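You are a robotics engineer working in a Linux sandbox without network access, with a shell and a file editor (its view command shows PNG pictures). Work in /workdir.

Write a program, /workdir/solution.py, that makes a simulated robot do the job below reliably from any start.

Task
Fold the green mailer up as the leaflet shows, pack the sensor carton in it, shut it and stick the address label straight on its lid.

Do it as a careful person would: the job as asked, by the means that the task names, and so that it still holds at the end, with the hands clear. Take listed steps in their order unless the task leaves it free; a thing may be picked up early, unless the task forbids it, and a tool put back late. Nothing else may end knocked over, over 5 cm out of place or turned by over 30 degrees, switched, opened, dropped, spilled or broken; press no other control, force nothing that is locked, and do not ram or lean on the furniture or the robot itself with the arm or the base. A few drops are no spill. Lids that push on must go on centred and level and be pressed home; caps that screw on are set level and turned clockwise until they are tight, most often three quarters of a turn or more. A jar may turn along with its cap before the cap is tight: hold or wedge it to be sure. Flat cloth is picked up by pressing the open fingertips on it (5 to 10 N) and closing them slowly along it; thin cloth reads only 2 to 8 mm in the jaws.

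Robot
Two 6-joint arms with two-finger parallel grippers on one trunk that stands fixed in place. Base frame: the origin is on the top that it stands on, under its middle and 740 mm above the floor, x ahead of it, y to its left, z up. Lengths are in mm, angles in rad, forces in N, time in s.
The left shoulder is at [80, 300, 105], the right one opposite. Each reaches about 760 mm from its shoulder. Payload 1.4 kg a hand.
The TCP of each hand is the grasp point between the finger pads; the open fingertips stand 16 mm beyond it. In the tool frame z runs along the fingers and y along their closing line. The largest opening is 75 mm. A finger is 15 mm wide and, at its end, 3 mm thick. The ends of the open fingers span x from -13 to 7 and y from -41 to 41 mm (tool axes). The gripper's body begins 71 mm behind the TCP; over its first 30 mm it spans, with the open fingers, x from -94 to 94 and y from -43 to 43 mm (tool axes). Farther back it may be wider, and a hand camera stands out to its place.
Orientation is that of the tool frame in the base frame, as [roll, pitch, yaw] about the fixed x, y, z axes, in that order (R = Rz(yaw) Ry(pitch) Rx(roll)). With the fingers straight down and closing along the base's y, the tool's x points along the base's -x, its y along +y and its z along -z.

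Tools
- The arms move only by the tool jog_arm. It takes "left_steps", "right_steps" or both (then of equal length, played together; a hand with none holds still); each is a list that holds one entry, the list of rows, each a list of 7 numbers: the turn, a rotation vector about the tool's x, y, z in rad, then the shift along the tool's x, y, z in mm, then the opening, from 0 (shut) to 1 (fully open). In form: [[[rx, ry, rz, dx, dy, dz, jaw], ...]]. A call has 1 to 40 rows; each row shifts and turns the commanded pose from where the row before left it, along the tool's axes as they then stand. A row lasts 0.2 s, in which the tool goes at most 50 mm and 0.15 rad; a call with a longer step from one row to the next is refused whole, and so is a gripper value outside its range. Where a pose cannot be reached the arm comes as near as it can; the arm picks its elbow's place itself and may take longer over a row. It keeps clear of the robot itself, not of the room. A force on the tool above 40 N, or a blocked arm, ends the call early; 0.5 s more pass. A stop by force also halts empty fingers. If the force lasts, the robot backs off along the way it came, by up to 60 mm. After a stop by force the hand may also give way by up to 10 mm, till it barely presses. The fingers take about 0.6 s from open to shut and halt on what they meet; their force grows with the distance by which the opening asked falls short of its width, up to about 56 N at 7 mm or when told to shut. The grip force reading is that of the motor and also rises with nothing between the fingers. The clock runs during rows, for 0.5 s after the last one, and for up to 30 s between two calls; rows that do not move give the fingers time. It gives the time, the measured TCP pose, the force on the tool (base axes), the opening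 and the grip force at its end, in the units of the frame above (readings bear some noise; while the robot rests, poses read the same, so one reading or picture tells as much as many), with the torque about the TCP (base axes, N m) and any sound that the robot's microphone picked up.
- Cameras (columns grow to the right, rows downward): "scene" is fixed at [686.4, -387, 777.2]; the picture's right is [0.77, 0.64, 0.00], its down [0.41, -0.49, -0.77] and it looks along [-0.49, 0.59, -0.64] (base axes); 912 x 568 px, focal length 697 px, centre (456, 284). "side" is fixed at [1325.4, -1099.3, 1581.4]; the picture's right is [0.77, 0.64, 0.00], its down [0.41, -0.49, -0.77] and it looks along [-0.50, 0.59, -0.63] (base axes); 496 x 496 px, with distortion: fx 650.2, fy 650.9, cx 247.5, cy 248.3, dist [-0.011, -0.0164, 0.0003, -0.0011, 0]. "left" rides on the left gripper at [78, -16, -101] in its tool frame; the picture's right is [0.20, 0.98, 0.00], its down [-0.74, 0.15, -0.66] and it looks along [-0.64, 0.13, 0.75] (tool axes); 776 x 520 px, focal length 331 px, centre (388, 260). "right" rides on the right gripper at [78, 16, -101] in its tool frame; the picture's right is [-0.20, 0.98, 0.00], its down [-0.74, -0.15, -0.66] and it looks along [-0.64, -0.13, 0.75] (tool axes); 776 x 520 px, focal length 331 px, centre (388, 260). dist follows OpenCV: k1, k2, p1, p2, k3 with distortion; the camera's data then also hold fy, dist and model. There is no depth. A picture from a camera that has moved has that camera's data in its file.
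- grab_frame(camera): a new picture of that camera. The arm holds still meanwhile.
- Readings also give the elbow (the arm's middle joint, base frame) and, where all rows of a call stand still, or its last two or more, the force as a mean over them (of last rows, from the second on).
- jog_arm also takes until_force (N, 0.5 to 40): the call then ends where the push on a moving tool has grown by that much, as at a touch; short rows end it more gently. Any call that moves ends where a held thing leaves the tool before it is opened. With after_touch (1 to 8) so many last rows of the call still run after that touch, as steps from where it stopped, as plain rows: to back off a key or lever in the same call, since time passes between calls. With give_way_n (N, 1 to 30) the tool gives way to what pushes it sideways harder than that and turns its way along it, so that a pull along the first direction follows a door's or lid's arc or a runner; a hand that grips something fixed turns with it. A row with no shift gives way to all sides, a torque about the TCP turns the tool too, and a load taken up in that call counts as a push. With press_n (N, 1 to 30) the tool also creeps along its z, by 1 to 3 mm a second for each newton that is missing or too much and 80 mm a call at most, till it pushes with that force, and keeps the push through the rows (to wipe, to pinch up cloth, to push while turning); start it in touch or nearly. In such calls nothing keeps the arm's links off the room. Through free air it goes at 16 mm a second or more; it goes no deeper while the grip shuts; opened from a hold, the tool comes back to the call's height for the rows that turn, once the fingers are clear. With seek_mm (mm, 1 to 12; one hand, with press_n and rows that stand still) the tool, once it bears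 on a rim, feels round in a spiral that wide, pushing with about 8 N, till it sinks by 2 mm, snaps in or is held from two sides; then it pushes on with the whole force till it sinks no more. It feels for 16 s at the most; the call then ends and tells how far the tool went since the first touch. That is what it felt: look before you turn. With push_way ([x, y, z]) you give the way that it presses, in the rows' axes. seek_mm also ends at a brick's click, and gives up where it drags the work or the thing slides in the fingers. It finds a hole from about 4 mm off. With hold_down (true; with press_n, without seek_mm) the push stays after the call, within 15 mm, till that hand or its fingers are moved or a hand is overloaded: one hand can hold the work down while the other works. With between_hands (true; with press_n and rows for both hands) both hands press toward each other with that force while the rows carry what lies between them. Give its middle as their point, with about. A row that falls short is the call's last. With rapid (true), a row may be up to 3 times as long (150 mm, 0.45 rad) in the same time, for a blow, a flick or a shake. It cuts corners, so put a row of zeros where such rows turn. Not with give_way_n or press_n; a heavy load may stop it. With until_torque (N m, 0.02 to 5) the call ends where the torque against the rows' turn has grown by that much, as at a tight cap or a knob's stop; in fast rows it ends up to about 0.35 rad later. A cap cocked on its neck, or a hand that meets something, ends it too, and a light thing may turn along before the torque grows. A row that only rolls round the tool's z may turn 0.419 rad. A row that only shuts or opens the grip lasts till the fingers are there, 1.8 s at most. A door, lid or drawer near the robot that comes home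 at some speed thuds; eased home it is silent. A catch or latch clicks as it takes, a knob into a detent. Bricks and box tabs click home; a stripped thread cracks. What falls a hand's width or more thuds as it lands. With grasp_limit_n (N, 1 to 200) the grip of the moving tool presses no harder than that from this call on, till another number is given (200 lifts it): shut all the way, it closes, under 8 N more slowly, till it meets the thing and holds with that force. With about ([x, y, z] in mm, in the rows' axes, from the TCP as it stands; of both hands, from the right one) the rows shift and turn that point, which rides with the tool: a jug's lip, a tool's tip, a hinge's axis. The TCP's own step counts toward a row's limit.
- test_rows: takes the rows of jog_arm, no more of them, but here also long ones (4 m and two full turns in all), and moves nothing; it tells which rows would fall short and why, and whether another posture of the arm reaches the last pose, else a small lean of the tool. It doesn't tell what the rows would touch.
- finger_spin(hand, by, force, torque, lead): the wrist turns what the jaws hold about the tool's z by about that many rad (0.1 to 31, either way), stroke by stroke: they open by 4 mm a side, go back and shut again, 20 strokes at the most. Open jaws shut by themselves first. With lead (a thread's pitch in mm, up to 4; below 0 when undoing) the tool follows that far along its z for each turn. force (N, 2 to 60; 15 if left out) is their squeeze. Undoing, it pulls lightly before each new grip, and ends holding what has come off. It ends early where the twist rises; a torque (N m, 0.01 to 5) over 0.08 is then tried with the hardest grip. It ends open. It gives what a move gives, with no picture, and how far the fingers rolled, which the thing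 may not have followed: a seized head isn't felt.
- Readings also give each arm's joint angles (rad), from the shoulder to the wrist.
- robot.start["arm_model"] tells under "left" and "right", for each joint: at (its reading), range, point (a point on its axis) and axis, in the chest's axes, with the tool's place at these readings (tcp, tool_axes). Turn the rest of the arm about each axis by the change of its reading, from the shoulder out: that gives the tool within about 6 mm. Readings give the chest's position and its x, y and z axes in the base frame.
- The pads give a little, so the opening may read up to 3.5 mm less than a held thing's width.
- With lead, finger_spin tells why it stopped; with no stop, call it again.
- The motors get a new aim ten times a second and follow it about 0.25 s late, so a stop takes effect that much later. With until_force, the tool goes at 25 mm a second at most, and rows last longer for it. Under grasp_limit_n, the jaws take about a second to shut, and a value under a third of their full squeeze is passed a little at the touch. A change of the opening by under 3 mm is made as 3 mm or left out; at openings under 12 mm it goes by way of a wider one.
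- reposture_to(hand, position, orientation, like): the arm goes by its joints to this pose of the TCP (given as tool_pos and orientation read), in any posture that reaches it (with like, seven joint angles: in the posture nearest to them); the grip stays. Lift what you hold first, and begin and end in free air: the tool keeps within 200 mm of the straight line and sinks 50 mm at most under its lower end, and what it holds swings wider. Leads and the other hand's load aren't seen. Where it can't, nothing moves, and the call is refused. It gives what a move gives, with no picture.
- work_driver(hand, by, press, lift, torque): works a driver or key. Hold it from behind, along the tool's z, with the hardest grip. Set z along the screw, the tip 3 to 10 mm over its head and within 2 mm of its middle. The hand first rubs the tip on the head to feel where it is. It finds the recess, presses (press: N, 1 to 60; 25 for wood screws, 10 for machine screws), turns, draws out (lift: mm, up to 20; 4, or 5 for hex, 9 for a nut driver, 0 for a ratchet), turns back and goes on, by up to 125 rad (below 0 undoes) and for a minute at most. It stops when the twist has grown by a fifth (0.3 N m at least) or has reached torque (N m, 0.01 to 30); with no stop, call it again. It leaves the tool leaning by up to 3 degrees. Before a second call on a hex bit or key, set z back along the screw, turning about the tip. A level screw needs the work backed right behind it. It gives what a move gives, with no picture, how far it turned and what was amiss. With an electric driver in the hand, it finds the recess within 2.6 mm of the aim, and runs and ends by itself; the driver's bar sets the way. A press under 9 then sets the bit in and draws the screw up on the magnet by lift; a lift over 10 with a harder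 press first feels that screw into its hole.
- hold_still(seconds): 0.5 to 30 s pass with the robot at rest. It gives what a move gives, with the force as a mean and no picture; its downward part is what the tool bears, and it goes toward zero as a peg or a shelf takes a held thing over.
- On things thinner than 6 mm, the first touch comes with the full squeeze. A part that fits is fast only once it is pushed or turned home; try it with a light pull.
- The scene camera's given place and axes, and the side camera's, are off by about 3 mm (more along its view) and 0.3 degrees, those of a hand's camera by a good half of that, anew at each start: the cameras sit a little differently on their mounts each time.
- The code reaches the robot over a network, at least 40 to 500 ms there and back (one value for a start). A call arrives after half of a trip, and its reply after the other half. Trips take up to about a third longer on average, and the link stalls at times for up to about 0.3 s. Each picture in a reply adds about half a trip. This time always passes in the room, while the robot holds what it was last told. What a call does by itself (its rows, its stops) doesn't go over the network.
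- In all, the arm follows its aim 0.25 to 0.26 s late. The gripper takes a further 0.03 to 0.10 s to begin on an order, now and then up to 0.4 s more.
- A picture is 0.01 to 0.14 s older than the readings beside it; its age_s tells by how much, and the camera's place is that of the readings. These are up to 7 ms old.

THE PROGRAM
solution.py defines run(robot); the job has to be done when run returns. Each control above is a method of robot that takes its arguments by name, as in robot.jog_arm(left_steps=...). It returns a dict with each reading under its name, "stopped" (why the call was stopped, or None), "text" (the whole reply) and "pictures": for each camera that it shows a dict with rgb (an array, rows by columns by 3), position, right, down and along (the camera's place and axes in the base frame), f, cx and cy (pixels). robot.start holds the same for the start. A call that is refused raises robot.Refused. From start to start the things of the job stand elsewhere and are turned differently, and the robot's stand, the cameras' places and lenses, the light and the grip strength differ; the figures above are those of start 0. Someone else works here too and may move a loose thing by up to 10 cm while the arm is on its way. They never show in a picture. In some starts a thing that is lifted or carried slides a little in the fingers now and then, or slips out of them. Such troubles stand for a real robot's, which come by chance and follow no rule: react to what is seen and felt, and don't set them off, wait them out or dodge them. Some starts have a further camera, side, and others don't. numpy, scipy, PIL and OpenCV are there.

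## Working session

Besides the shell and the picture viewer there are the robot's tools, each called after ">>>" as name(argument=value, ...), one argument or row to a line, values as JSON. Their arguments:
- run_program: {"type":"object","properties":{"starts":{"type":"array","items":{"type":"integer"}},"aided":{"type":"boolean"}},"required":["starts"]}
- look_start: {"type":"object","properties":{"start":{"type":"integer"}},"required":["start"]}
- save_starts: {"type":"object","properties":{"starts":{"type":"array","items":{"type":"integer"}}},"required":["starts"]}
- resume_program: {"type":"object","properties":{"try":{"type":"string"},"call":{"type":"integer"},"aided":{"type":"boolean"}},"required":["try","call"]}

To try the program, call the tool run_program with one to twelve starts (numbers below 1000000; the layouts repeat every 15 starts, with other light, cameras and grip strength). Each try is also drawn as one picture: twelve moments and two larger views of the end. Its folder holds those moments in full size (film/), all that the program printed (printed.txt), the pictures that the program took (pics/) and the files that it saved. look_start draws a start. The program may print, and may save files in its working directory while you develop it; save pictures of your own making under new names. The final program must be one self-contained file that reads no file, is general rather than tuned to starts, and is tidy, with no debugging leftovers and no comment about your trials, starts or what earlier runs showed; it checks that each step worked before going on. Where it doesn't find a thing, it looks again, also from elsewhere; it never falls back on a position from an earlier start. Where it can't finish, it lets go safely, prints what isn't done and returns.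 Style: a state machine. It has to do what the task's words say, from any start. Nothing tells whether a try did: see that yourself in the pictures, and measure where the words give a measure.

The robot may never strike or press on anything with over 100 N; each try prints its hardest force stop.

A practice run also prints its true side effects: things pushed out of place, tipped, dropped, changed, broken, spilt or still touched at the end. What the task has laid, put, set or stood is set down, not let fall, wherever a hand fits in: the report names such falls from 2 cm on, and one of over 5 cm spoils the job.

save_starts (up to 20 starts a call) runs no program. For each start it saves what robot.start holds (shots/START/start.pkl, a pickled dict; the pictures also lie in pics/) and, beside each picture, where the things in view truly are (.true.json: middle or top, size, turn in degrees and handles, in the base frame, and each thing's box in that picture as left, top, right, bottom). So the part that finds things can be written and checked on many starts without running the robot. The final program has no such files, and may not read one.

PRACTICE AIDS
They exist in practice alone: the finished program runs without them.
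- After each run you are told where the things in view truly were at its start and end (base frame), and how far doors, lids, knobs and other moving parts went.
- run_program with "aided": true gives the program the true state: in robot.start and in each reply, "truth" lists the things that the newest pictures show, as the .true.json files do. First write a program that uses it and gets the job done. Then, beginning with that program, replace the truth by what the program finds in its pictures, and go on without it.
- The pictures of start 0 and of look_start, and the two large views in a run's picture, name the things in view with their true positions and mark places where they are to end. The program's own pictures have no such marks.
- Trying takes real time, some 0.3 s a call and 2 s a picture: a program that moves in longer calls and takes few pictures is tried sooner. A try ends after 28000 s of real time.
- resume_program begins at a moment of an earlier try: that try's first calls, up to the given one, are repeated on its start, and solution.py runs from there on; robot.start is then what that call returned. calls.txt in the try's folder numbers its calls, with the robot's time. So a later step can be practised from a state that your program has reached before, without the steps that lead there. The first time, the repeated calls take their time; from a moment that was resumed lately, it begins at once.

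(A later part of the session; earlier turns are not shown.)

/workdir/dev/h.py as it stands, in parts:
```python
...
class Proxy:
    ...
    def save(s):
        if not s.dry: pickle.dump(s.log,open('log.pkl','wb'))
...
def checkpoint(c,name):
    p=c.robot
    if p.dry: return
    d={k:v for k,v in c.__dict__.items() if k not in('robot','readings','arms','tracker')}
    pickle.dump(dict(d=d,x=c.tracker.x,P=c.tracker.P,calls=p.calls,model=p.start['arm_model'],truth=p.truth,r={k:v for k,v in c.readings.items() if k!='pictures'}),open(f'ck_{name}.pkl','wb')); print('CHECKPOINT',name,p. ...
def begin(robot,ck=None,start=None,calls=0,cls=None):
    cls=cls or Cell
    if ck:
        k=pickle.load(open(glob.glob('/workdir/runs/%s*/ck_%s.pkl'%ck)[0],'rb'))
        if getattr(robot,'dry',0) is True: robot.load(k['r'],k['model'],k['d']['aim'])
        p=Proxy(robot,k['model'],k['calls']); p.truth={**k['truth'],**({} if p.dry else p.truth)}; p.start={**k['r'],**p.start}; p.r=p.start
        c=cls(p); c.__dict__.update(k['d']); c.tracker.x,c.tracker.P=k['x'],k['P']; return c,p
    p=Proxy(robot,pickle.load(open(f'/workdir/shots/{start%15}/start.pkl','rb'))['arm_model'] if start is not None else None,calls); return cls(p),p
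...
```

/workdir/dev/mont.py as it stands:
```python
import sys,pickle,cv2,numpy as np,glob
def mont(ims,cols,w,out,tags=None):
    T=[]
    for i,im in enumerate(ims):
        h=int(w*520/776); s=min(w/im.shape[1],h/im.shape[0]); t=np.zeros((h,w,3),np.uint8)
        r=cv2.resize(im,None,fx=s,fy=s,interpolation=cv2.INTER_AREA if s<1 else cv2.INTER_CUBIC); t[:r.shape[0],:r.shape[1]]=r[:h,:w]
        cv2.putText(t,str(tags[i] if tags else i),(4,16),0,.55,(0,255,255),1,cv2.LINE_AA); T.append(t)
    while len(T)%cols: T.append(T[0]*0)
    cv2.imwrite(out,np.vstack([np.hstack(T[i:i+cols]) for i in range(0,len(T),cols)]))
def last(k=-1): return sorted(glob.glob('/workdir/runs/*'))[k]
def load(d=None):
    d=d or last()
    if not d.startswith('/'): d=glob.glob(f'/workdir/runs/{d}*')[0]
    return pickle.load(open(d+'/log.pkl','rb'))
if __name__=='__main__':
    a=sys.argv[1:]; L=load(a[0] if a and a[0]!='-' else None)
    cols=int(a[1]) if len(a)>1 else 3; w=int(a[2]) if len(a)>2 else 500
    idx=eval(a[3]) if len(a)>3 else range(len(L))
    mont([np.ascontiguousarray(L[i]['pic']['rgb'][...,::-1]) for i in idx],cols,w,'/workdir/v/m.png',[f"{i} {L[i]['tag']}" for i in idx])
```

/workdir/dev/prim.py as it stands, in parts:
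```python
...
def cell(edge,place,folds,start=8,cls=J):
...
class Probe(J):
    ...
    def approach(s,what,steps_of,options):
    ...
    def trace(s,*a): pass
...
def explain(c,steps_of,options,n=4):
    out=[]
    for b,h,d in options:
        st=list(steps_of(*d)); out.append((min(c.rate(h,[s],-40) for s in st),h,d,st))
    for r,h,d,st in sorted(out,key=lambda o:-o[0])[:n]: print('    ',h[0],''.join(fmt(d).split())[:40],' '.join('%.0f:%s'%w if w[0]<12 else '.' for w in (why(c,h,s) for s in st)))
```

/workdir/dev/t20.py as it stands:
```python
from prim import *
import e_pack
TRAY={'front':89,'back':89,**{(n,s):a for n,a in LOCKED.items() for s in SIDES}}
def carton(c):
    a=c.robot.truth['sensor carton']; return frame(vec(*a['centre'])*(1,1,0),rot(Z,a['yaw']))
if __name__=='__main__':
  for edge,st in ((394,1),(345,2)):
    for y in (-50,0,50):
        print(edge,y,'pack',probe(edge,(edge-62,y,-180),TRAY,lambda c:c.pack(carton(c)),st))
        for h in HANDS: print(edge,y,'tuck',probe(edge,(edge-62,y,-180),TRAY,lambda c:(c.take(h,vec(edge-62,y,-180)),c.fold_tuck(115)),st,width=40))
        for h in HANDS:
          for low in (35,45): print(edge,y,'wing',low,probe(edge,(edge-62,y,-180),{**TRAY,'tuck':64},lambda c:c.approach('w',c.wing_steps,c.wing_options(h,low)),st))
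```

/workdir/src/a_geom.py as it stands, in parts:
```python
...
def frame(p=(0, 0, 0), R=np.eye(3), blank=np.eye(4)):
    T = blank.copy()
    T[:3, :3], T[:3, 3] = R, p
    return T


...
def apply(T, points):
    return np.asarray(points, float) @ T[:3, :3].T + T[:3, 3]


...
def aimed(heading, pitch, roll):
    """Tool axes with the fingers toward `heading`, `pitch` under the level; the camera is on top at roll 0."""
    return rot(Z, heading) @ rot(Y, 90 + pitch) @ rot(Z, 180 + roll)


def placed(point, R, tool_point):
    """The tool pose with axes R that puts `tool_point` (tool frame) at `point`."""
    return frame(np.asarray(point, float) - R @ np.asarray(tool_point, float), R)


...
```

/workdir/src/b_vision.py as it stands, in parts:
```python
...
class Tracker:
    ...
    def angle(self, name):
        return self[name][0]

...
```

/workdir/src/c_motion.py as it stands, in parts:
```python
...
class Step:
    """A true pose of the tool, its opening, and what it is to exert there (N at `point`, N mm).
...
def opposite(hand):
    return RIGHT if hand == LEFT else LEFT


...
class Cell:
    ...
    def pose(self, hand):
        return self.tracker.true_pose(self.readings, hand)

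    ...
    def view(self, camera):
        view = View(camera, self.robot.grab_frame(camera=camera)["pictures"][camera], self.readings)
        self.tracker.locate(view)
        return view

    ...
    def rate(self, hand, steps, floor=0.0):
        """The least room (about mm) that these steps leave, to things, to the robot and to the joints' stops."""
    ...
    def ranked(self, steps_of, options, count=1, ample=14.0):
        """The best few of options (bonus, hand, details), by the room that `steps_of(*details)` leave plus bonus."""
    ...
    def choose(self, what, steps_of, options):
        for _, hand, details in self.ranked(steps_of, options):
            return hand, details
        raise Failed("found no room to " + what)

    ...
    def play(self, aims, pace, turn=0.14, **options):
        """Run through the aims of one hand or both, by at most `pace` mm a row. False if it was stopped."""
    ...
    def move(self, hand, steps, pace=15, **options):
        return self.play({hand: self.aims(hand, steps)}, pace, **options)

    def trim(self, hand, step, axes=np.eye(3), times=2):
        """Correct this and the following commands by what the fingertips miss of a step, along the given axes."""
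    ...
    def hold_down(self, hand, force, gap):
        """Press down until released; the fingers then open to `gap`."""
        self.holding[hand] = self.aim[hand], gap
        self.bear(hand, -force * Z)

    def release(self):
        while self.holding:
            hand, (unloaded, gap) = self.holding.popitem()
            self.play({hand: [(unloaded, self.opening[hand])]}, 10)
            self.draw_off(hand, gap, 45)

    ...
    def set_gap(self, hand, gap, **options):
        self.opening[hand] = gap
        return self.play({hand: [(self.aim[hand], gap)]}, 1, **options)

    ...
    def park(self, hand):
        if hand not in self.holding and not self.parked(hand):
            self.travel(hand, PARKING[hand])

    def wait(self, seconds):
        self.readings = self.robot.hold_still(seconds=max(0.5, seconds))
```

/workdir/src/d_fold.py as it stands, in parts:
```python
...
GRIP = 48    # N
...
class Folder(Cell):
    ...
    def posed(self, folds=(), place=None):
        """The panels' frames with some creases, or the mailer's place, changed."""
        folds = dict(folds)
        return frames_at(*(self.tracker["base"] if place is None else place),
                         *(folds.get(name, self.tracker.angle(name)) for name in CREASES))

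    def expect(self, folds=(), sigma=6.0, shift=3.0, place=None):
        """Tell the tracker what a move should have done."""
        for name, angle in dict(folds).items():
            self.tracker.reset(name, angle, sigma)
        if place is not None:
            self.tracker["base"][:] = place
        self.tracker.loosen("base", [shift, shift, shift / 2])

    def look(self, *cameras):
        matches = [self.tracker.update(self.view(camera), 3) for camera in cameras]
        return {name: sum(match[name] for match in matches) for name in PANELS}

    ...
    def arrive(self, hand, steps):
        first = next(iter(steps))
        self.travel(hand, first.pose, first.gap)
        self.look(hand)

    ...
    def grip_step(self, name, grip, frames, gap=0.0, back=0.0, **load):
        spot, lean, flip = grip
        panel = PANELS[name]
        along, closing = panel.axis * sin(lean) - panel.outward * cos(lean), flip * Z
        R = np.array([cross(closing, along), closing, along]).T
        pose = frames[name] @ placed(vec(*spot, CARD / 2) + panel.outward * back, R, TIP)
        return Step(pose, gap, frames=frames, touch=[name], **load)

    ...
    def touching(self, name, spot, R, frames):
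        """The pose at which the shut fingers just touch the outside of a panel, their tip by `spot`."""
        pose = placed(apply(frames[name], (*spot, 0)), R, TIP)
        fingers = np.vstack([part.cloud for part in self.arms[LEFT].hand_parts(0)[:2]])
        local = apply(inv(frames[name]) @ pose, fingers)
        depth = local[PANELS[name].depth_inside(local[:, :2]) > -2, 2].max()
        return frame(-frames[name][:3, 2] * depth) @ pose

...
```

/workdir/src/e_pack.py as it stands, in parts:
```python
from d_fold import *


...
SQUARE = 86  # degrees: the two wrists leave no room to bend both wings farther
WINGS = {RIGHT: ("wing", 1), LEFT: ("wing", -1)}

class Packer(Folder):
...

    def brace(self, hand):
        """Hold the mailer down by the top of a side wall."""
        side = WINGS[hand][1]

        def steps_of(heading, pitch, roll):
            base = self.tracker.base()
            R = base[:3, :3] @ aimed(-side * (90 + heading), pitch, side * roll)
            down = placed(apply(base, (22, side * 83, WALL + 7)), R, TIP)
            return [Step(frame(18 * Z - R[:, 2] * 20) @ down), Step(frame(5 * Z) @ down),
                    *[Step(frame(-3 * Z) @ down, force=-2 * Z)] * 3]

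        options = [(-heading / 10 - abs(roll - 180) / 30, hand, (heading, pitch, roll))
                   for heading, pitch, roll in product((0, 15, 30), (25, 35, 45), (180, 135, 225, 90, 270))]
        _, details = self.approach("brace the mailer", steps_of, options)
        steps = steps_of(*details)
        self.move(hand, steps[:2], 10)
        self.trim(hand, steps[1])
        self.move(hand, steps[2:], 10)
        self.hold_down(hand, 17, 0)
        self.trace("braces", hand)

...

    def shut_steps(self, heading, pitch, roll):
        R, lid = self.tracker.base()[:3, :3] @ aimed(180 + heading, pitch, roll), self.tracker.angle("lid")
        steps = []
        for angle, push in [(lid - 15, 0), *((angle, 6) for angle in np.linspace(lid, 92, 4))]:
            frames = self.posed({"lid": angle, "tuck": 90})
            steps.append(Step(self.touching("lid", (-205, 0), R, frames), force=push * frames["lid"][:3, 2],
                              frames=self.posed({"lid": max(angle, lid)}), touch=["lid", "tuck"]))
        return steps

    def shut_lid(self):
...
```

View /workdir/runs/041_start1/film.png

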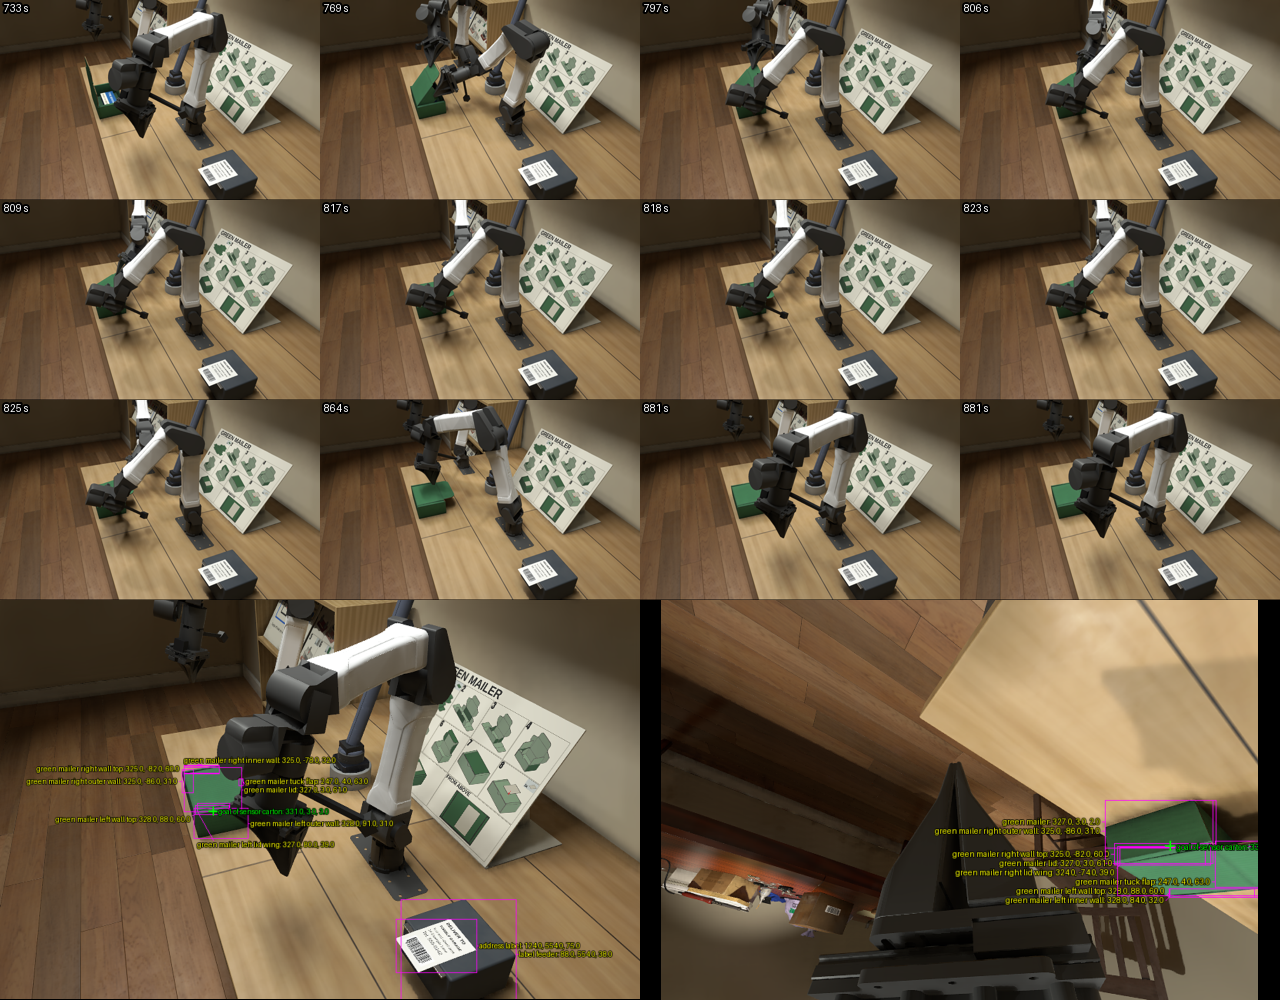

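```bash
cd /workdir; python3 - <<'E'
s=open('src/e_pack.py').read()
old=s[s.index("    def brace(self, hand):"):s.index("    def shut_steps(")]
new='''    def brace_steps(self, side, reach, heading, pitch, roll):
        """The shut fingers come down on the top of a side wall, their tip `reach` past its inner edge."""
        base, R = self.tracker.base(), aimed(-side * (90 + heading), pitch, side * roll)
        down = placed(vec(BRACE_AT, side * (79.5 - reach), 0), R, TIP)
        fingers = apply(down, FINGERTIPS)
        down[2, 3] += WALL + 3.5 - fingers[np.abs(side * fingers[:, 1] - 84.5) < 5, 2].min()
        down, outward = base @ down, base[:3, 1] * side
        return [Step(frame(12 * Z + outward * (20 + reach)) @ down), Step(frame(5 * Z + outward * (6 + reach)) @ down),
                Step(frame(5 * Z) @ down), *[Step(frame(-3 * Z) @ down, force=-2 * Z)] * 3]

    def brace(self, hand, steps):
        self.move(hand, steps[:2], 10)
        self.trim(hand, steps[1])
        self.move(hand, steps[2:], 8)
        self.hold_down(hand, 17, 0)
        self.trace("braces", hand)

    def tuck_steps(self, side, first, roll, stages):
        """A fingertip on the tuck flap. A stage is the lid's angle, the flap's, and the push and pull there."""
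        steps, rest = [], self.tracker.angle("tuck")
        for lid, tuck, push, pull in stages:
            heading, pitch = np.transpose([(first, 45), (25, 40)]) @ (lambda t: (1 - t, t))(np.clip((lid + tuck - 40) / 120, 0, 1))
            frames = self.posed({"lid": lid, "tuck": tuck})
            R = self.tracker.base()[:3, :3] @ aimed(180 + side * heading, pitch, side * roll)
            steps.append(Step(self.touching("tuck", (-225 - 33, side * 25), R, frames),
                              force=frames["tuck"][:3, :3] @ vec(-pull, 0, push),
                              frames=self.posed({"lid": lid, "tuck": max(tuck, rest)}), touch=["tuck"]))
        return steps

    def tuck_in(self):
        """The flap is creased while a finger under a wing stops the lid; then it is drawn down behind the front wall."""
        (holder,), lid, rest = self.holding, self.tracker.angle("lid"), self.tracker.angle("tuck")
        hand = opposite(holder)
        side = WINGS[hand][1]

        def touch_steps(*aim):
            steps = self.tuck_steps(side, *aim, [(lid, rest - 22, 0, 0), (lid, rest + 8, 0, 0)])
            return [Step(steps[0].pose @ frame(-25 * Z))] + steps

        def follow(stages):
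            for step in self.tuck_steps(side, *aim, stages):
                self.move(hand, [step], 8)
                self.trim(hand, step, times=1)
                self.trace("tuck %s" % self.correction[hand], hand)

        _, aim = self.choose("reach the tuck flap", touch_steps,
                             [(0, hand, aim) for aim in product((85, 70), (135, 120, 150))])
        self.arrive(hand, touch_steps(*aim))
        self.move(hand, touch_steps(*aim), 8)
        self.trace("on the tuck", hand)
        self.release()
        self.holding[hand] = self.aim[hand], 0
        self.expect({"lid": lid, "tuck": rest + 3}, 4, 3)
        options = [(-abs(heading) / 10 - pitch / 5 - abs(roll - 270) / 30, holder, (heading, pitch, roll))
                   for heading, pitch, roll in product((0, 15, -15), (12, 18, 25), (135, 180, 225, 250, 270))]
        _, lean = self.approach("brace the mailer", partial(self.brace_steps, -side, 12), options)
        self.brace(holder, self.brace_steps(-side, 12, *lean))
        del self.holding[hand]
        self.view(holder)
        follow([(50, 5, 1, 0), (52, 25, 3.5, 0), (52, 50, 5, 0), (52, 75, 7, 0), (52, 100, 9, 0)])
        self.view(holder)
        self.wait(2)
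        follow([(50, 80, 4, 0), (48, 60, 1.5, 0)])
        unloaded, _ = self.holding.pop(holder)
        self.play({holder: [(unloaded, 0)]}, 10)
        self.move(holder, self.brace_steps(-side, 12, *lean)[2:3], 8)
        self.brace(holder, self.brace_steps(-side, 0, *lean)[1:])
        checkpoint(self, "creased")
        follow([(52, 75, 4, -1), (53, 90, 7, -1), (53, 103, 9, 0), (54, 114, 10, 0)])
        self.view(holder)
        follow([(60, 114, 10, 3), (66, 113, 10, 3), (72, 108, 9, 3)])
        self.view(holder); self.view(hand)
        self.correction[hand][:] = 0
        self.move(hand, [Step(self.pose(hand) @ frame(-40 * Z))], 10)
        self.expect({"lid": 70, "tuck": 99}, 5, 3)
        self.look("scene", hand)

'''
s=s.replace(old,new).replace('WINGS = {RIGHT','''BRACE_AT = 33
FINGERTIPS = np.array([(x + spread * t, y * (3 + 5 * t), 16 - 33 * t) for x, spread in ((4, 1), (-9, -31)) for y in SIDES
                       for t in np.linspace(0, 1, 23)])
WINGS = {RIGHT''').replace('from d_fold import *','from d_fold import *\nfrom h import checkpoint')
open('src/e_pack.py','w').write(s)
E
cd dev; python3 dry.py 037 2>&1 | tail -40
```

```text
  on the tuck r [ 35.4  25.1 168.9] F[ 1.  0. -1.] gap 2.4/0 
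  brace the mailer (0,18,250) l [ 33.  -99.5  76.7] F[1. 0. 1.] gap 2.4/60 
  braces l [ 35.8 -90.2  -3.3] F[1. 0. 1.] gap 2.4/60 
  tuck [0. 0. 0.] r [ 48.8  25.1 155.7] F[ 1.  0. -1.] gap 2.4/0 
  tuck [0. 0. 0.] r [ 57.8  25.1 143.8] F[ 1.  0. -1.] gap 2.4/0 
  tuck [0. 0. 0.] r [ 61.   25.1 129.8] F[ 1.  0. -1.] gap 2.4/0 
  tuck [0. 0. 0.] r [ 57.1  25.1 114.4] F[ 1.  0. -1.] gap 2.4/0 
  tuck [0. 0. 0.] r [ 47.1  25.1 102.8] F[ 1.  0. -1.] gap 2.4/0 
  tuck [0. 0. 0.] r [ 53.8  25.1 115.8] F[ 1.  0. -1.] gap 2.4/0 
  tuck [0. 0. 0.] r [ 55.7  25.1 131.8] F[ 1.  0. -1.] gap 2.4/0 
  braces l [  34.7 -103.3   -2. ] F[1. 0. 1.] gap 2.4/60 
  tuck [0. 0. 0.] r [ 57.1  25.1 114.4] F[ 1.  0. -1.] gap 2.4/0 
  tuck [0. 0. 0.] r [ 52.7  25.1 105. ] F[ 1.  0. -1.] gap 2.4/0 
  tuck [0. 0. 0.] r [46.1 25.1 99.8] F[ 1.  0. -1.] gap 2.4/0 
  tuck [0. 0. 0.] r [40.5 25.1 95.1] F[ 1.  0. -1.] gap 2.4/0 
  tuck [0. 0. 0.] r [44.  25.1 84.7] F[ 1.  0. -1.] gap 2.4/0 
  tuck [0. 0. 0.] r [47.1 25.1 74. ] F[ 1.  0. -1.] gap 2.4/0 
  tuck [0. 0. 0.] r [50.9 25.1 63.3] F[ 1.  0. -1.] gap 2.4/0 
  shut the lid (0,70,-180) l [ 10.5   0.1 119.1] F[1. 0. 1.] gap 2.4/60 
  down l [32.2  0.1 62.6] F[1. 0. 1.] gap 2.4/60 
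  pressed l [ 45.9 -13.1  37.3] F[1. 0. 1.] gap 2.4/60 
  end 
dry ok, robot s 76.0 cpu 4.7
```

>>> resume_program(
  try="037_start1",
  call=307,
  aided=true,
)

```text
start 1: the program ran to its end; ended at 918 s after 77 calls; force stops 0; side effects: none; picture: runs/042_start1/film.png
truly, at the start (base frame, mm): green mailer middle [199.0, 242.0, 2.0], turned 103.0 degrees; sensor carton middle [136.0, -116.0, 16.0], turned 91.0 degrees; green mailer inside top [195.0, 241.0, 3.0], turned 103.0 degrees; address label middle [124.0, 554.0, 75.0], turned 91.0 degrees; green mailer front wall middle [282.0, 262.0, 2.0], turned to 0.0 degrees (shut 90.0, open 0.0); green mailer right front ear middle [256.0, 368.0, 2.0], turned to -0.0 degrees (shut 90.0, open 0.0); green mailer left front ear middle [307.0, 154.0, 2.0], turned to -0.0 degrees (shut 90.0, open 0.0); green mailer right outer wall middle [172.0, 356.0, 2.0], turned to -0.0 degrees (shut 90.0, open 0.0); green mailer left outer wall middle [226.0, 127.0, 2.0], turned to -0.0 degrees (shut 90.0, open 0.0); green mailer right wall top middle [164.0, 388.0, 2.0], turned to 0.0 degrees (shut 90.0, open 0.0); green mailer left wall top middle [234.0, 96.0, 2.0], turned to 0.0 degrees (shut 90.0, open 0.0); green mailer right inner wall middle [157.0, 418.0, 2.0], turned to 0.0 degrees (shut 90.0, open 0.0); green mailer left inner wall middle [241.0, 65.0, 2.0], turned to 0.0 degrees (shut 90.0, open 0.0); green mailer back wall middle [116.0, 222.0, 2.0], turned to -0.0 degrees (shut 90.0, open 0.0); green mailer right back ear middle [92.0, 329.0, 2.0], turned to 0.0 degrees (shut 90.0, open 0.0); green mailer left back ear middle [143.0, 115.0, 2.0], turned to 0.0 degrees (shut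 90.0, open 0.0)
truly, at the end (base frame, mm): green mailer middle [271.0, 12.0, 2.0], turned -87.0 degrees; sensor carton middle [265.0, 16.0, 19.0], turned 93.0 degrees; address label middle [124.0, 554.0, 75.0], turned 91.0 degrees; label feeder middle [88.0, 554.0, 38.0], turned 91.0 degrees; green mailer left lid wing middle [286.0, 103.0, 105.0], turned to 52.3 degrees (shut 90.0, open 0.0); green mailer left wall top middle [266.0, 97.0, 59.0], turned to 94.9 degrees (shut 90.0, open 0.0); green mailer right lid wing middle [296.0, -77.0, 105.0], turned to 50.9 degrees (shut 90.0, open 0.0); green mailer left outer wall middle [266.0, 100.0, 31.0], turned to 89.6 degrees (shut 90.0, open 0.0); green mailer left back ear middle [297.0, 99.0, 29.0], turned to 89.5 degrees (shut 90.0, open 0.0); green mailer left inner wall middle [266.0, 93.0, 30.0], turned to 85.4 degrees (shut 90.0, open 0.0); green mailer right wall top middle [276.0, -73.0, 59.0], turned to 94.9 degrees (shut 90.0, open 0.0); green mailer right outer wall middle [276.0, -77.0, 31.0], turned to 89.6 degrees (shut 90.0, open 0.0); green mailer right inner wall middle [275.0, -70.0, 30.0], turned to 85.3 degrees (shut 90.0, open 0.0); green mailer lid middle [307.0, 14.0, 110.0], turned to 22.2 degrees (shut 90.0, open 0.0); green mailer tuck flap middle [264.0, 11.0, 174.0], turned to 36.5 degrees (shut 90.0, open 0.0); green mailer back wall middle [327.0, 15.0, 31.0], turned to 89.9 degrees (shut 90.0, open 0.0)
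truly, parts that move: green mailer front wall turns from 90 (shut) to 0 (open) degrees: 0 at the start, 0 to 89.6 on the way, 89.6 at the end; green mailer right front ear turns from 90 (shut) to 0 (open) degrees: -0 at the start, -0 to 89.5 on the way, 89.5 at the end; green mailer left front ear turns from 90 (shut) to 0 (open) degrees: -0 at the start, -0 to 90 on the way, 89.5 at the end; green mailer right outer wall turns from 90 (shut) to 0 (open) degrees: -0 at the start, -0 to 89.6 on the way, 89.6 at the end; green mailer left outer wall turns from 90 (shut) to 0 (open) degrees: -0 at the start, -0 to 90.4 on the way, 89.6 at the end; green mailer right wall top turns from 90 (shut) to 0 (open) degrees: 0 at the start, 0 to 95.8 on the way, 94.9 at the end; green mailer left wall top turns from 90 (shut) to 0 (open) degrees: 0 at the start, 0 to 95.8 on the way, 94.9 at the end; green mailer right inner wall turns from 90 (shut) to 0 (open) degrees: 0 at the start, 0 to 99 on the way, 85.3 at the end
8] r [ 42.6  23.  162.8] F[ 2. -1.  4.] gap 0.0/0 LI=40 w-=88 w+=87 TU=10 | [327.   2. 179.] 0 c324
  tuck [-13.8  -1.7 -18.7] r [ 58.   21.7 144.9] F[ 3. -0.  7.] gap 0.0/0 LI=50 w-=97 w+=88 TU=12 | [326.   2. 178.] 0 c326
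  tuck [-16.5  -5.2 -28.1] r [ 61.   21.7 129.1] F[ 1. -0.  8.] gap 0.0/0 LI=50 w-=98 w+=88 TU=48 | [326.   2. 178.] 0 c328
  tuck [-11.3   0.3 -15.2] r [72.1 47.5 77.3] F[-0. -1. -0.] gap 0.0/0 LI=24 w-=69 w+=77 TU=43 | [326.   2. 178.] 0 c330
  tuck [-11.1  10.5  -4.1] r [46.4 33.7 93.6] F[-1. -0. -1.] gap 0.0/0 LI=23 w-=68 w+=76 TU=43 | [326.   2. 178.] 0 c332
  tuck [-2.8 11.2  8.3] r [ 57.4  26.7 109.7] F[-0. -0. -1.] gap 0.0/0 LI=22 w-=66 w+=74 TU=43 | [326.   2. 178.] 0 c336
  tuck [ 3.7  5.1 11. ] r [ 56.1  25.  132.5] F[-1.  1. -1.] gap 0.0/0 LI=22 w-=65 w+=73 TU=43 | [326.   2. 178.] 0 c338
  braces l [ 32.4 -81.   60.8] F[ 2.  0. 18.] gap 0.0/18 LI=20 w-=56 w+=70 TU=42 | [327.   2. 178.] 0 c345
CHECKPOINT creased 345
  tuck [-3.6 11.6  6.5] r [ 57.6  25.2 114.7] F[-0. -1.  1.] gap 0.0/0 LI=20 w-=56 w+=69 TU=42 | [327.   2. 178.] 0 c347
  tuck [-8.9 19.2  8.4] r [ 52.1  22.8 106.5] F[ 1.  0. -1.] gap 0.0/0 LI=20 w-=56 w+=69 TU=42 | [327.   2. 178.] 0 c349
  tuck [-13.6  18.2   3.5] r [ 45.7  23.7 101.4] F[-1.  0.  1.] gap 0.0/0 LI=20 w-=56 w+=69 TU=42 | [327.   2. 178.] 0 c351
  tuck [-19.3  16.2  -6.3] r [37.5 23.  98.9] F[0. 0. 0.] gap 0.0/0 LI=20 w-=56 w+=68 TU=42 | [327.   2. 178.] 0 c353
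  tuck [-19.2  18.7  -3.1] r [46.  27.2 80.2] F[ 0. -1. -1.] gap 0.0/0 LI=20 w-=56 w+=68 TU=42 | [327.   2. 178.] 0 c356
  tuck [-20.4  15.9  -5.3] r [47.6 26.4 70.9] F[0. 0. 1.] gap 0.0/0 LI=20 w-=56 w+=68 TU=42 | [327.   2. 178.] 0 c358
  tuck [-19.4  15.8  -6.5] r [51.3 25.4 64.3] F[ 0. -1.  2.] gap 0.0/0 LI=20 w-=56 w+=68 TU=42 | [327.   2. 178.] 0 c360
   look 7 sr [49 70] err [ 2.  -0.7 -0.3] t--15 i-+14 LI+50 w-+31 w++19 TU+56
   ADOPT
CHECKPOINT tuck 367
   look 11 l [23 25] err [ 0.9 -0.4 -0.1]
  shut the lid (0,55,-180) l [-66.4  -0.3 150.7] F[-1.  1. -1.] gap 0.0/19 LI=20 w-=56 w+=68 TU=42 | [325.   3. 178.] 0 c373
  down l [30.4 -2.4 87. ] F[ 0.  2. 19.] gap 0.0/19 LI=29 w-=55 w+=69 TU=59 | [228.  12. 175.] 0 c374
  pressed l [33.3 -3.7 80.3] F[-1.  3. 27.] gap 0.0/18 LI=29 w-=53 w+=64 TU=58 | [228.  12. 175.] 0 c375
   look 12 sl [ 0 33] err [59.9 -5.4 -7.1] t+-15 i++14 LI+72 w-+3 w++17 TU+54
   ADOPT
CHECKPOINT shut 381
  end LI=22 w-=52 w+=51 TU=36 | [ 271.   12. -177.] 0 c383
   look 16 s [ 0 56] err [-4.9 -4.   2.1] LI-5
```

```bash
cd /workdir; head -12 runs/042*/printed.txt | cut -c1-200; cd dev; python3 mont.py 042 3 520 "[2,3,4]"
```

```text
   look 0 r [ 0 42] err [-2.1 -1.7 -1.1] BA-3 LI+2
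  on the tuck r [ 33.1  27.2 171.3] F[1. 0. 1.] gap 0.0/0 LI=40 w-=87 w+=87 | [ 329.    5. -180.] 0 c311
   look 1 l [ 99 113] err [-0.2  0.2 -0.1] BA-2 LI+4
  brace the mailer (0,18,250) l [ 32.1 -98.6  77.8] F[-1. -0. -1.] gap 0.0/18 LI=39 w-=87 w+=87 | [ 329.    5. -180.] 0 c317
  braces l [ 32.4 -67.9  58.9] F[ 1.  4. 18.] gap 0.0/18 LI=39 w-=88 w+=87 TU=2 | [327.   3. 179.] 0 c321
  tuck [-6.7  1.8 -9.8] r [ 42.6  23.  162.8] F[ 2. -1.  4.] gap 0.0/0 LI=40 w-=88 w+=87 TU=10 | [327.   2. 179.] 0 c324
  tuck [-13.8  -1.7 -18.7] r [ 58.   21.7 144.9] F[ 3. -0.  7.] gap 0.0/0 LI=50 w-=97 w+=88 TU=12 | [326.   2. 178.] 0 c326
  tuck [-16.5  -5.2 -28.1] r [ 61.   21.7 129.1] F[ 1. -0.  8.] gap 0.0/0 LI=50 w-=98 w+=88 TU=48 | [326.   2. 178.] 0 c328
  tuck [-11.3   0.3 -15.2] r [72.1 47.5 77.3] F[-0. -1. -0.] gap 0.0/0 LI=24 w-=69 w+=77 TU=43 | [326.   2. 178.] 0 c330
  tuck [-11.1  10.5  -4.1] r [46.4 33.7 93.6] F[-1. -0. -1.] gap 0.0/0 LI=23 w-=68 w+=76 TU=43 | [326.   2. 178.] 0 c332
  tuck [-2.8 11.2  8.3] r [ 57.4  26.7 109.7] F[-0. -0. -1.] gap 0.0/0 LI=22 w-=66 w+=74 TU=43 | [326.   2. 178.] 0 c336
  tuck [ 3.7  5.1 11. ] r [ 56.1  25.  132.5] F[-1.  1. -1.] gap 0.0/0 LI=22 w-=65 w+=73 TU=43 | [326.   2. 178.] 0 c338
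```

View /workdir/v/m.png

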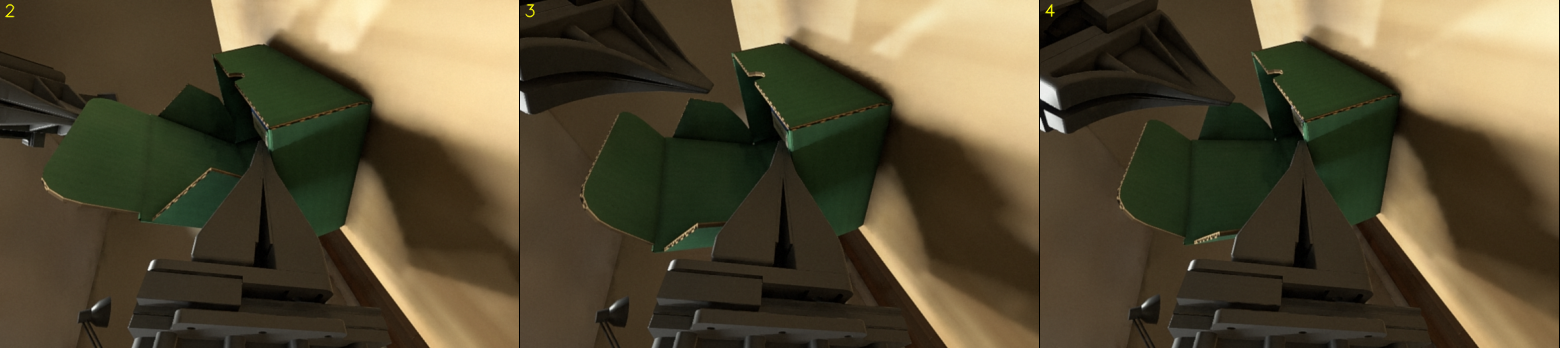

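```bash
cd /workdir; python3 - <<'E'
s=open('src/e_pack.py').read()
old=s[s.index("    def brace_steps("):s.index("    def shut_steps(")]
new='''    def brace(self, hand):
        """Hold the mailer down by the top of a side wall."""
        side = WINGS[hand][1]

        def steps_of(heading, pitch, roll):
            base = self.tracker.base()
            R = base[:3, :3] @ aimed(-side * (90 + heading), pitch, side * roll)
            down = placed(apply(base, (22, side * 82, WALL + 7)), R, TIP)
            return [Step(frame(18 * Z - R[:, 2] * 20) @ down), Step(frame(5 * Z) @ down),
                    *[Step(frame(-3 * Z) @ down, force=-2 * Z)] * 3]

        options = [(-heading / 10 - abs(roll - 180) / 30, hand, (heading, pitch, roll))
                   for heading, pitch, roll in product((0, 15, 30), (25, 35, 45), (180, 135, 225, 90, 270))]
        _, details = self.approach("brace the mailer", steps_of, options)
        steps = steps_of(*details)
        self.move(hand, steps[:2], 10)
        self.trim(hand, steps[1])
        self.move(hand, steps[2:], 10)
        self.hold_down(hand, 17, 0)
        self.trace("braces", hand)

    def tuck_grip(self, grip, lid, tuck, gap=0.0, back=0.0, moment=0.0):
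        frames = self.posed({"lid": lid, "tuck": tuck})
        step = self.grip_step("tuck", grip, frames, gap, torque=moment * frames["tuck"][:3, 1],
                              force=(4 * (lid > 60) - moment / 110) * frames["lid"][:3, 2])
        step.pose, step.point = step.pose @ frame(-back * Z), apply(inv(step.pose), apply(frames["tuck"], (-225, 0, 0)))
        return step

    def crease_steps(self, grip, high):
        lid, rest = self.tracker.angle("lid"), self.tracker.angle("tuck")
        return [*(self.tuck_grip(grip, lid, rest, 26, back) for back in (45, 0)),
                *(self.tuck_grip(grip, *stage) for stage in np.linspace((lid, rest), (76, 0), 4)[1:]),
                *(self.tuck_grip(grip, *stage) for stage in np.linspace((76, 0), (high, 10), 4)[1:]),
                *(self.tuck_grip(grip, high, tuck, moment=100 + 2 * tuck) for tuck in np.linspace(10, 102, 6)[1:]),
                *(self.tuck_grip(grip, high, tuck) for tuck in (80, 58)),
                *(self.tuck_grip(grip, high, 58, 18, back) for back in (0, 0, 45))]

    def crease_options(self, hand):
        side = WINGS[hand][1]
        return [(-abs(lean - 90) / 10 - (50 - high) / 3, hand, (((-225 - 27, side * 55), -side * lean, flip), high))
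                for lean, flip, high in product((60, 70, 80, 90, 100, 110), SIDES, (50, 45))]

    def crease_tuck(self):
        """Take the lid over by its tuck flap, crease the lid so that the wings stay in, then crease the flap."""
        (holder,) = self.holding
        hand = opposite(holder)
        _, plan = self.approach("grip the tuck flap", self.crease_steps, self.crease_options(hand))
        steps = self.crease_steps(*plan)
        self.move(hand, steps[:2], 10)
        self.set_gap(hand, 0, grasp_limit_n=GRIP)
        self.trace("gripped", hand)
        self.release()
        self.holding[hand] = self.aim[hand], 0
        self.brace(holder)
        del self.holding[hand]
        self.move(hand, steps[2:5], 8)
        self.trace("low", hand); self.view(holder)
        self.wait(6)
        self.move(hand, steps[5:8], 8)
        self.trace("high", hand)
        self.move(hand, steps[8:13], 8)
        self.trace("folded", hand); self.view(holder)
        self.wait(6)
        self.move(hand, steps[13:15], 8)
        self.trace("back", hand)
        self.move(hand, steps[15:], 10)
        self.expect({"lid": plan[1], "tuck": 56}, 6, 2)
        self.look(holder, hand)

    def tuck_steps(self, side, heading, pitch, roll):
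        """A fingertip bends the tuck flap past square and then draws it down behind the front wall."""
        lid, rest = self.tracker.angle("lid"), self.tracker.angle("tuck")
        stages = [(lid, rest - 25, 0, 0), (lid, rest + 3, 1, 0), *np.linspace((lid, rest, 1, 0), (52, 116, 10, 0), 6)[1:],
                  (59, 116, 10, 2.5), (66, 115, 10, 3), (72, 110, 9, 3)]
        steps = []
        for lid, tuck, push, pull in stages:
            frames = self.posed({"lid": lid, "tuck": tuck})
            R = self.tracker.base()[:3, :3] @ aimed(180 + side * heading, pitch, side * roll)
            steps.append(Step(self.touching("tuck", (-225 - 30, side * 25), R, frames),
                              force=frames["tuck"][:3, :3] @ vec(-pull, 0, push),
                              frames=self.posed({"lid": lid, "tuck": max(tuck, rest)}), touch=["tuck"]))
        return [Step(steps[0].pose @ frame(-20 * Z))] + steps

    def tuck_in(self):
        (holder,) = self.holding
        hand = opposite(holder)
        options = [(-heading / 10, hand, (WINGS[hand][1], heading, pitch, roll))
                   for heading, pitch, roll in product((15, 25, 40), (32, 40, 48), (110, 135, 160))]
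        _, details = self.approach("tuck the flap in", self.tuck_steps, options)
        steps = self.tuck_steps(*details)
        self.move(hand, steps[:3], 8)
        for i, step in enumerate(steps[3:], 3):
            self.move(hand, [step], 8)
            self.trace("tuck %d %s" % (i, apply(inv(self.tracker.base()) @ step.pose, TIP)), hand)
            if i == 7:
                self.trim(hand, step)
                self.trace("trim %s" % self.correction[hand], hand)
            self.view(holder)
        self.correction[hand][:] = 0
        self.move(hand, [Step(self.pose(hand) @ frame(-40 * Z))], 10)
        self.expect({"lid": 70, "tuck": 99}, 5, 3)
        self.look(holder, hand)

'''
s=s.replace(old,new)
a=s.index('BRACE_AT'); s=s[:a]+s[s.index('WINGS = {RIGHT'):]
s=s.replace('\nfrom h import checkpoint','')
open('src/e_pack.py','w').write(s)
E
cd dev; cat > exp.py <<'E'
from dj import *
from d_fold import *
CK=('037_start1','wings')
def go(c,p):
    if p.dry:
        import prim; prim.explain(c,c.crease_steps,c.crease_options(RIGHT),8)
    c.crease_tuck(); checkpoint(c,'crease')
    c.tuck_in(); checkpoint(c,'tuck')
    c.shut_lid(); checkpoint(c,'shut')
    for h in HANDS: c.park(h)
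    c.wait(10); c.trace('end'); c.look('scene')
def run(robot):
    c,p=begin(robot,ck=CK,cls=J)
    try: go(c,p)
    finally: p.save()
E
python3 dry.py 037 2>&1 | tail -40 | cut -c1-260
```

```text
     r (((-252,55),-90,-1),50) -24:j5 -24:j5 -12:j5 -8:j3 -16:j3 -10:j3 -4:j3 -5:j5 1:j2 1:j2 1:j2 1:j2 0:j2 1:j2 1:j2 1:j2 1:j2 -1:j2
     r (((-252,55),-90,-1),45) -24:j5 -24:j5 -12:j5 -8:j3 -16:j3 -9:j3 -3:j5 -10:j5 3:j2 3:j2 3:j2 3:j2 2:j2 3:j2 3:j2 3:j2 3:j2 1:j4
     r (((-252,55),-80,-1),45) 4:j2 -5:j5 -4:j2 -9:j2 -12:j2 -9:j2 -6:j2 -1:j2 -3:j2 -4:j2 -8:j3 -21:j3 -31:j3 -18:j3 -5:j2 -5:j2 -5:j2 -10:j3
     r (((-252,55),-90,1),45) -4:j2 -3:j2 -10:j2 -17:j2 -21:j2 -18:j2 -13:j2 -7:j2 -12:j2 -14:j2 -15:j2 -18:j3 -32:j5 -16:j3 -15:j2 -15:j2 -15:j2 -17:j2
     r (((-252,55),-90,1),50) -4:j2 -3:j2 -10:j2 -17:j2 -21:j2 -19:j2 -15:j2 -11:j2 -14:j2 -16:j2 -17:j3 -24:j3 -37:j5 -23:j3 -16:j2 -16:j2 -16:j2 -19:j2
     r (((-252,55),-80,-1),50) 4:j2 -5:j5 -4:j2 -9:j2 -12:j2 -10:j2 -7:j2 -3:j2 -5:j2 -6:j2 -15:j3 -27:j3 -37:j3 -25:j3 -10:j3 -10:j3 -10:j3 -20:j3
     r (((-252,55),-60,1),50) 5:j1 . -1:j2 -14:j2 -25:j2 -19:j2 -12:j2 -5:j2 -17:j2 -26:j2 -73:j3 -84:j3 -107:link2 -83:j3 -61:j3 -61:j3 -61:j3 -71:j3
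     r (((-252,55),-60,1),45) 5:j1 . -1:j2 -14:j2 -25:j2 -17:j2 -8:j2 1:j2 -12:j2 -23:j2 -58:j3 -79:j3 -90:link2 -77:j3 -37:j3 -37:j3 -37:j3 -67:j3
     r (((-252,55),-90,-1),50) -24:j5 -24:j5 -12:j5 -8:j3 -16:j3 -10:j3 -4:j3 -5:j5 1:j2 1:j2 1:j2 1:j2 0:j2 1:j2 1:j2 1:j2 1:j2 -1:j2
     r (((-252,55),-90,-1),45) -24:j5 -24:j5 -12:j5 -8:j3 -16:j3 -9:j3 -3:j5 -10:j5 3:j2 3:j2 3:j2 3:j2 2:j2 3:j2 3:j2 3:j2 3:j2 1:j4
     r (((-252,55),-80,-1),45) 4:j2 -5:j5 -4:j2 -9:j2 -12:j2 -9:j2 -6:j2 -1:j2 -3:j2 -4:j2 -8:j3 -21:j3 -31:j3 -18:j3 -5:j2 -5:j2 -5:j2 -10:j3
     r (((-252,55),-90,1),45) -4:j2 -3:j2 -10:j2 -17:j2 -21:j2 -18:j2 -13:j2 -7:j2 -12:j2 -14:j2 -15:j2 -18:j3 -32:j5 -16:j3 -15:j2 -15:j2 -15:j2 -17:j2
Traceback (most recent call last):
  File "/workdir/dev/dry.py", line 31, in <module>
    f=fake(sys.argv[1] if len(sys.argv)>1 else 's8'); t0=time.time(); exp.run(f); print('dry ok, robot s',f.rows*.2,'cpu',round(time.time()-t0,1))
                                                                      ~~~~~~~^^^
  File "/workdir/dev/exp.py", line 14, in run
    try: go(c,p)
         ~~^^^^^
  File "/workdir/dev/exp.py", line 7, in go
    c.crease_tuck(); checkpoint(c,'crease')
    ~~~~~~~~~~~~~^^
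  File "/workdir/src/e_pack.py", line 137, in crease_tuck
    _, plan = self.approach("grip the tuck flap", self.crease_steps, self.crease_options(hand))
              ~~~~~~~~~~~~~^^^^^^^^^^^^^^^^^^^^^^^^^^^^^^^^^^^^^^^^^^^^^^^^^^^^^^^^^^^^^^^^^^^^
  File "/workdir/src/d_fold.py", line 73, in approach
    hand, details = self.choose(what, steps_of, options)
                    ~~~~~~~~~~~^^^^^^^^^^^^^^^^^^^^^^^^^
  File "/workdir/dev/dj.py", line 27, in choose
    try: return super().choose(what,steps_of,options)
                ~~~~~~~~~~~~~~^^^^^^^^^^^^^^^^^^^^^^^
  File "/workdir/src/c_motion.py", line 202, in choose
    raise Failed("found no room to " + what)
c_motion.Failed: found no room to grip the tuck flap
```

```bash
cd /workdir/dev; cat > t22.py <<'E'
from t20 import *
F={**TRAY,'lid':40,('wing',1):87,('wing',-1):87}
for x in (283,332):
  for yaw in (-210,-180,-150,-120):
    for y in (0,70,140,210):
        c=cell(x+62,(x,y,yaw),F,1,Probe); c.things.pop('carton')
        r=c.ranked(c.crease_steps,c.crease_options(RIGHT),1)
        print(x,y,yaw,[(round(c.rate(h,c.crease_steps(*d),-99)),d[0][1:],d[1]) for _,h,d in r],flush=True)
E
python3 t22.py
```

```text
283 0 -210 []
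283 70 -210 []
283 140 -210 []
283 210 -210 []
283 0 -180 []
283 70 -180 []
283 140 -180 []
283 210 -180 []
283 0 -150 []
283 70 -150 []
283 140 -150 []
283 210 -150 []
283 0 -120 []
283 70 -120 []
283 140 -120 []
283 210 -120 []
332 0 -210 []
332 70 -210 []
332 140 -210 []
332 210 -210 []
332 0 -180 []
332 70 -180 []
332 140 -180 []
332 210 -180 []
332 0 -150 []
332 70 -150 []
332 140 -150 []
332 210 -150 []
332 0 -120 []
332 70 -120 []
332 140 -120 []
332 210 -120 []
```

```bash
cd /workdir/dev; cat > t22.py <<'E'
from t20 import *
F={**TRAY,'lid':40,('wing',1):87,('wing',-1):87}
for x,y,yaw in ((332,70,-180),(332,160,-180),(283,160,-180),(332,100,-210),(332,100,-150)):
        c=cell(x+62,(x,y,yaw),F,1,Probe); c.things.pop('carton')
        print(x,y,yaw); explain(c,c.crease_steps,c.crease_options(RIGHT),3)
print(np.degrees(c.arms[RIGHT].limits))
E
python3 t22.py | cut -c1-230
```

```text
332 70 -180
     r (((-252,55),-80,-1),45) -10:j5 -14:j5 -5:j5 -1:j2 -5:j3 -1:j2 2:j2 -3:j5 5:j2 4:j2 -1:j3 -9:j3 -16:j3 -8:j3 3:j3 3:j3 3:j3 -3:j2
     r (((-252,55),-80,-1),50) -10:j5 -14:j5 -5:j5 -1:j2 -5:j3 -2:j2 1:j2 1:j5 3:j2 2:j2 -6:j3 -14:j3 -21:j3 -13:j3 -3:j3 -3:j3 -3:j3 -8:j3
     r (((-252,55),-90,-1),50) -26:j5 -26:j5 -14:j5 -2:j5 -9:j3 -3:j3 -1:j5 -6:j5 8:j3 9:j3 9:j2 9:j2 8:j2 9:j2 9:j2 9:j2 9:j2 5:j2
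332 160 -180
     r (((-252,55),-80,-1),50) -17:j5 -19:j5 -9:j5 2:j5 3:j3 7:j5 3:j5 -2:j5 . 9:j3 2:j3 -3:j3 -8:j3 -2:j3 5:j3 5:j3 5:j3 -0:j3
     r (((-252,55),-80,-1),45) -17:j5 -19:j5 -9:j5 2:j5 3:j3 6:j5 0:j5 -6:j5 10:j5 . 6:j3 0:j3 -4:j3 1:j3 9:j3 9:j3 9:j3 5:j3
     r (((-252,55),-70,-1),45) -12:j5 -14:j5 -6:j5 3:j5 5:j3 7:j5 2:j5 -3:j5 11:j5 11:j3 -3:j3 -15:j3 -23:j3 -12:j3 2:j3 2:j3 2:j3 -4:j3
283 160 -180
     r (((-252,55),-80,-1),50) -19:j5 -20:j5 -10:j5 1:j5 -2:j3 4:j2 2:j5 -3:j5 7:j2 6:j3 -1:j3 -7:j3 -11:j3 -6:j3 1:j3 1:j3 1:j3 -4:j3
     r (((-252,55),-80,-1),45) -19:j5 -20:j5 -10:j5 1:j5 -2:j3 4:j2 -1:j5 -7:j5 9:j2 8:j2 3:j3 -3:j3 -8:j3 -2:j3 6:j3 6:j3 6:j3 -1:j2
     r (((-252,55),-90,-1),50) -26:j5 -26:j5 -14:j5 -2:j5 -5:j3 -1:j3 -1:j5 -6:j5 9:j3 11:j3 11:rootA/w+ 11:rootB/w+ 10:rootB/w+ 11:rootB/w+ 11:j3 11:rootB/w+ 11:rootB/w+ 5:j2
332 100 -210
     r (((-252,55),-90,-1),50) -26:j5 -26:j5 -14:j5 -7:j3 -14:j3 -8:j3 -3:j3 -6:j5 -2:j2 -2:j2 -1:j2 -1:j2 -1:j2 -1:j2 -1:j2 -1:j2 -1:j2 -11:j2
     r (((-252,55),-90,-1),45) -26:j5 -26:j5 -14:j5 -7:j3 -14:j3 -7:j3 -4:j5 -11:j5 -1:j2 -1:j2 -1:j2 -1:j2 -1:j2 -1:j2 -1:j2 -1:j2 -1:j2 -11:j2
     r (((-252,55),-80,-1),50) -26:j5 -26:j5 -15:j5 -3:j2 -7:j3 -3:j2 -3:j2 -7:j5 -2:j2 -3:j2 -5:j3 -11:j3 -15:j3 -10:j3 -3:j2 -3:j2 -3:j2 -13:j2
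332 100 -150
     r (((-252,55),-60,1),50) . . . 9:j2 -2:j2 3:j2 11:j2 . 5:j2 -8:j3 -41:j3 -84:link2 -130:link2 -74:link2 -30:j3 -30:j3 -30:j3 -43:j3
     r (((-252,55),-60,1),45) . . . 9:j2 -2:j2 5:j2 . . 11:j2 3:j2 -30:j3 -62:link2 -112:link2 -51:link2 -17:j3 -17:j3 -17:j3 -27:j3
     r (((-252,55),-60,-1),50) . . . . . . . . . 2:j3 -28:j3 -50:j3 -74:link2 -47:j3 -18:j3 -18:j3 -18:j3 -30:j3
[[-148.   173. ]
 [ -51.6  118. ]
 [  20.1  160.4]
 [ -88.    88. ]
 [   2.   178. ]
 [-118.   118. ]]
```

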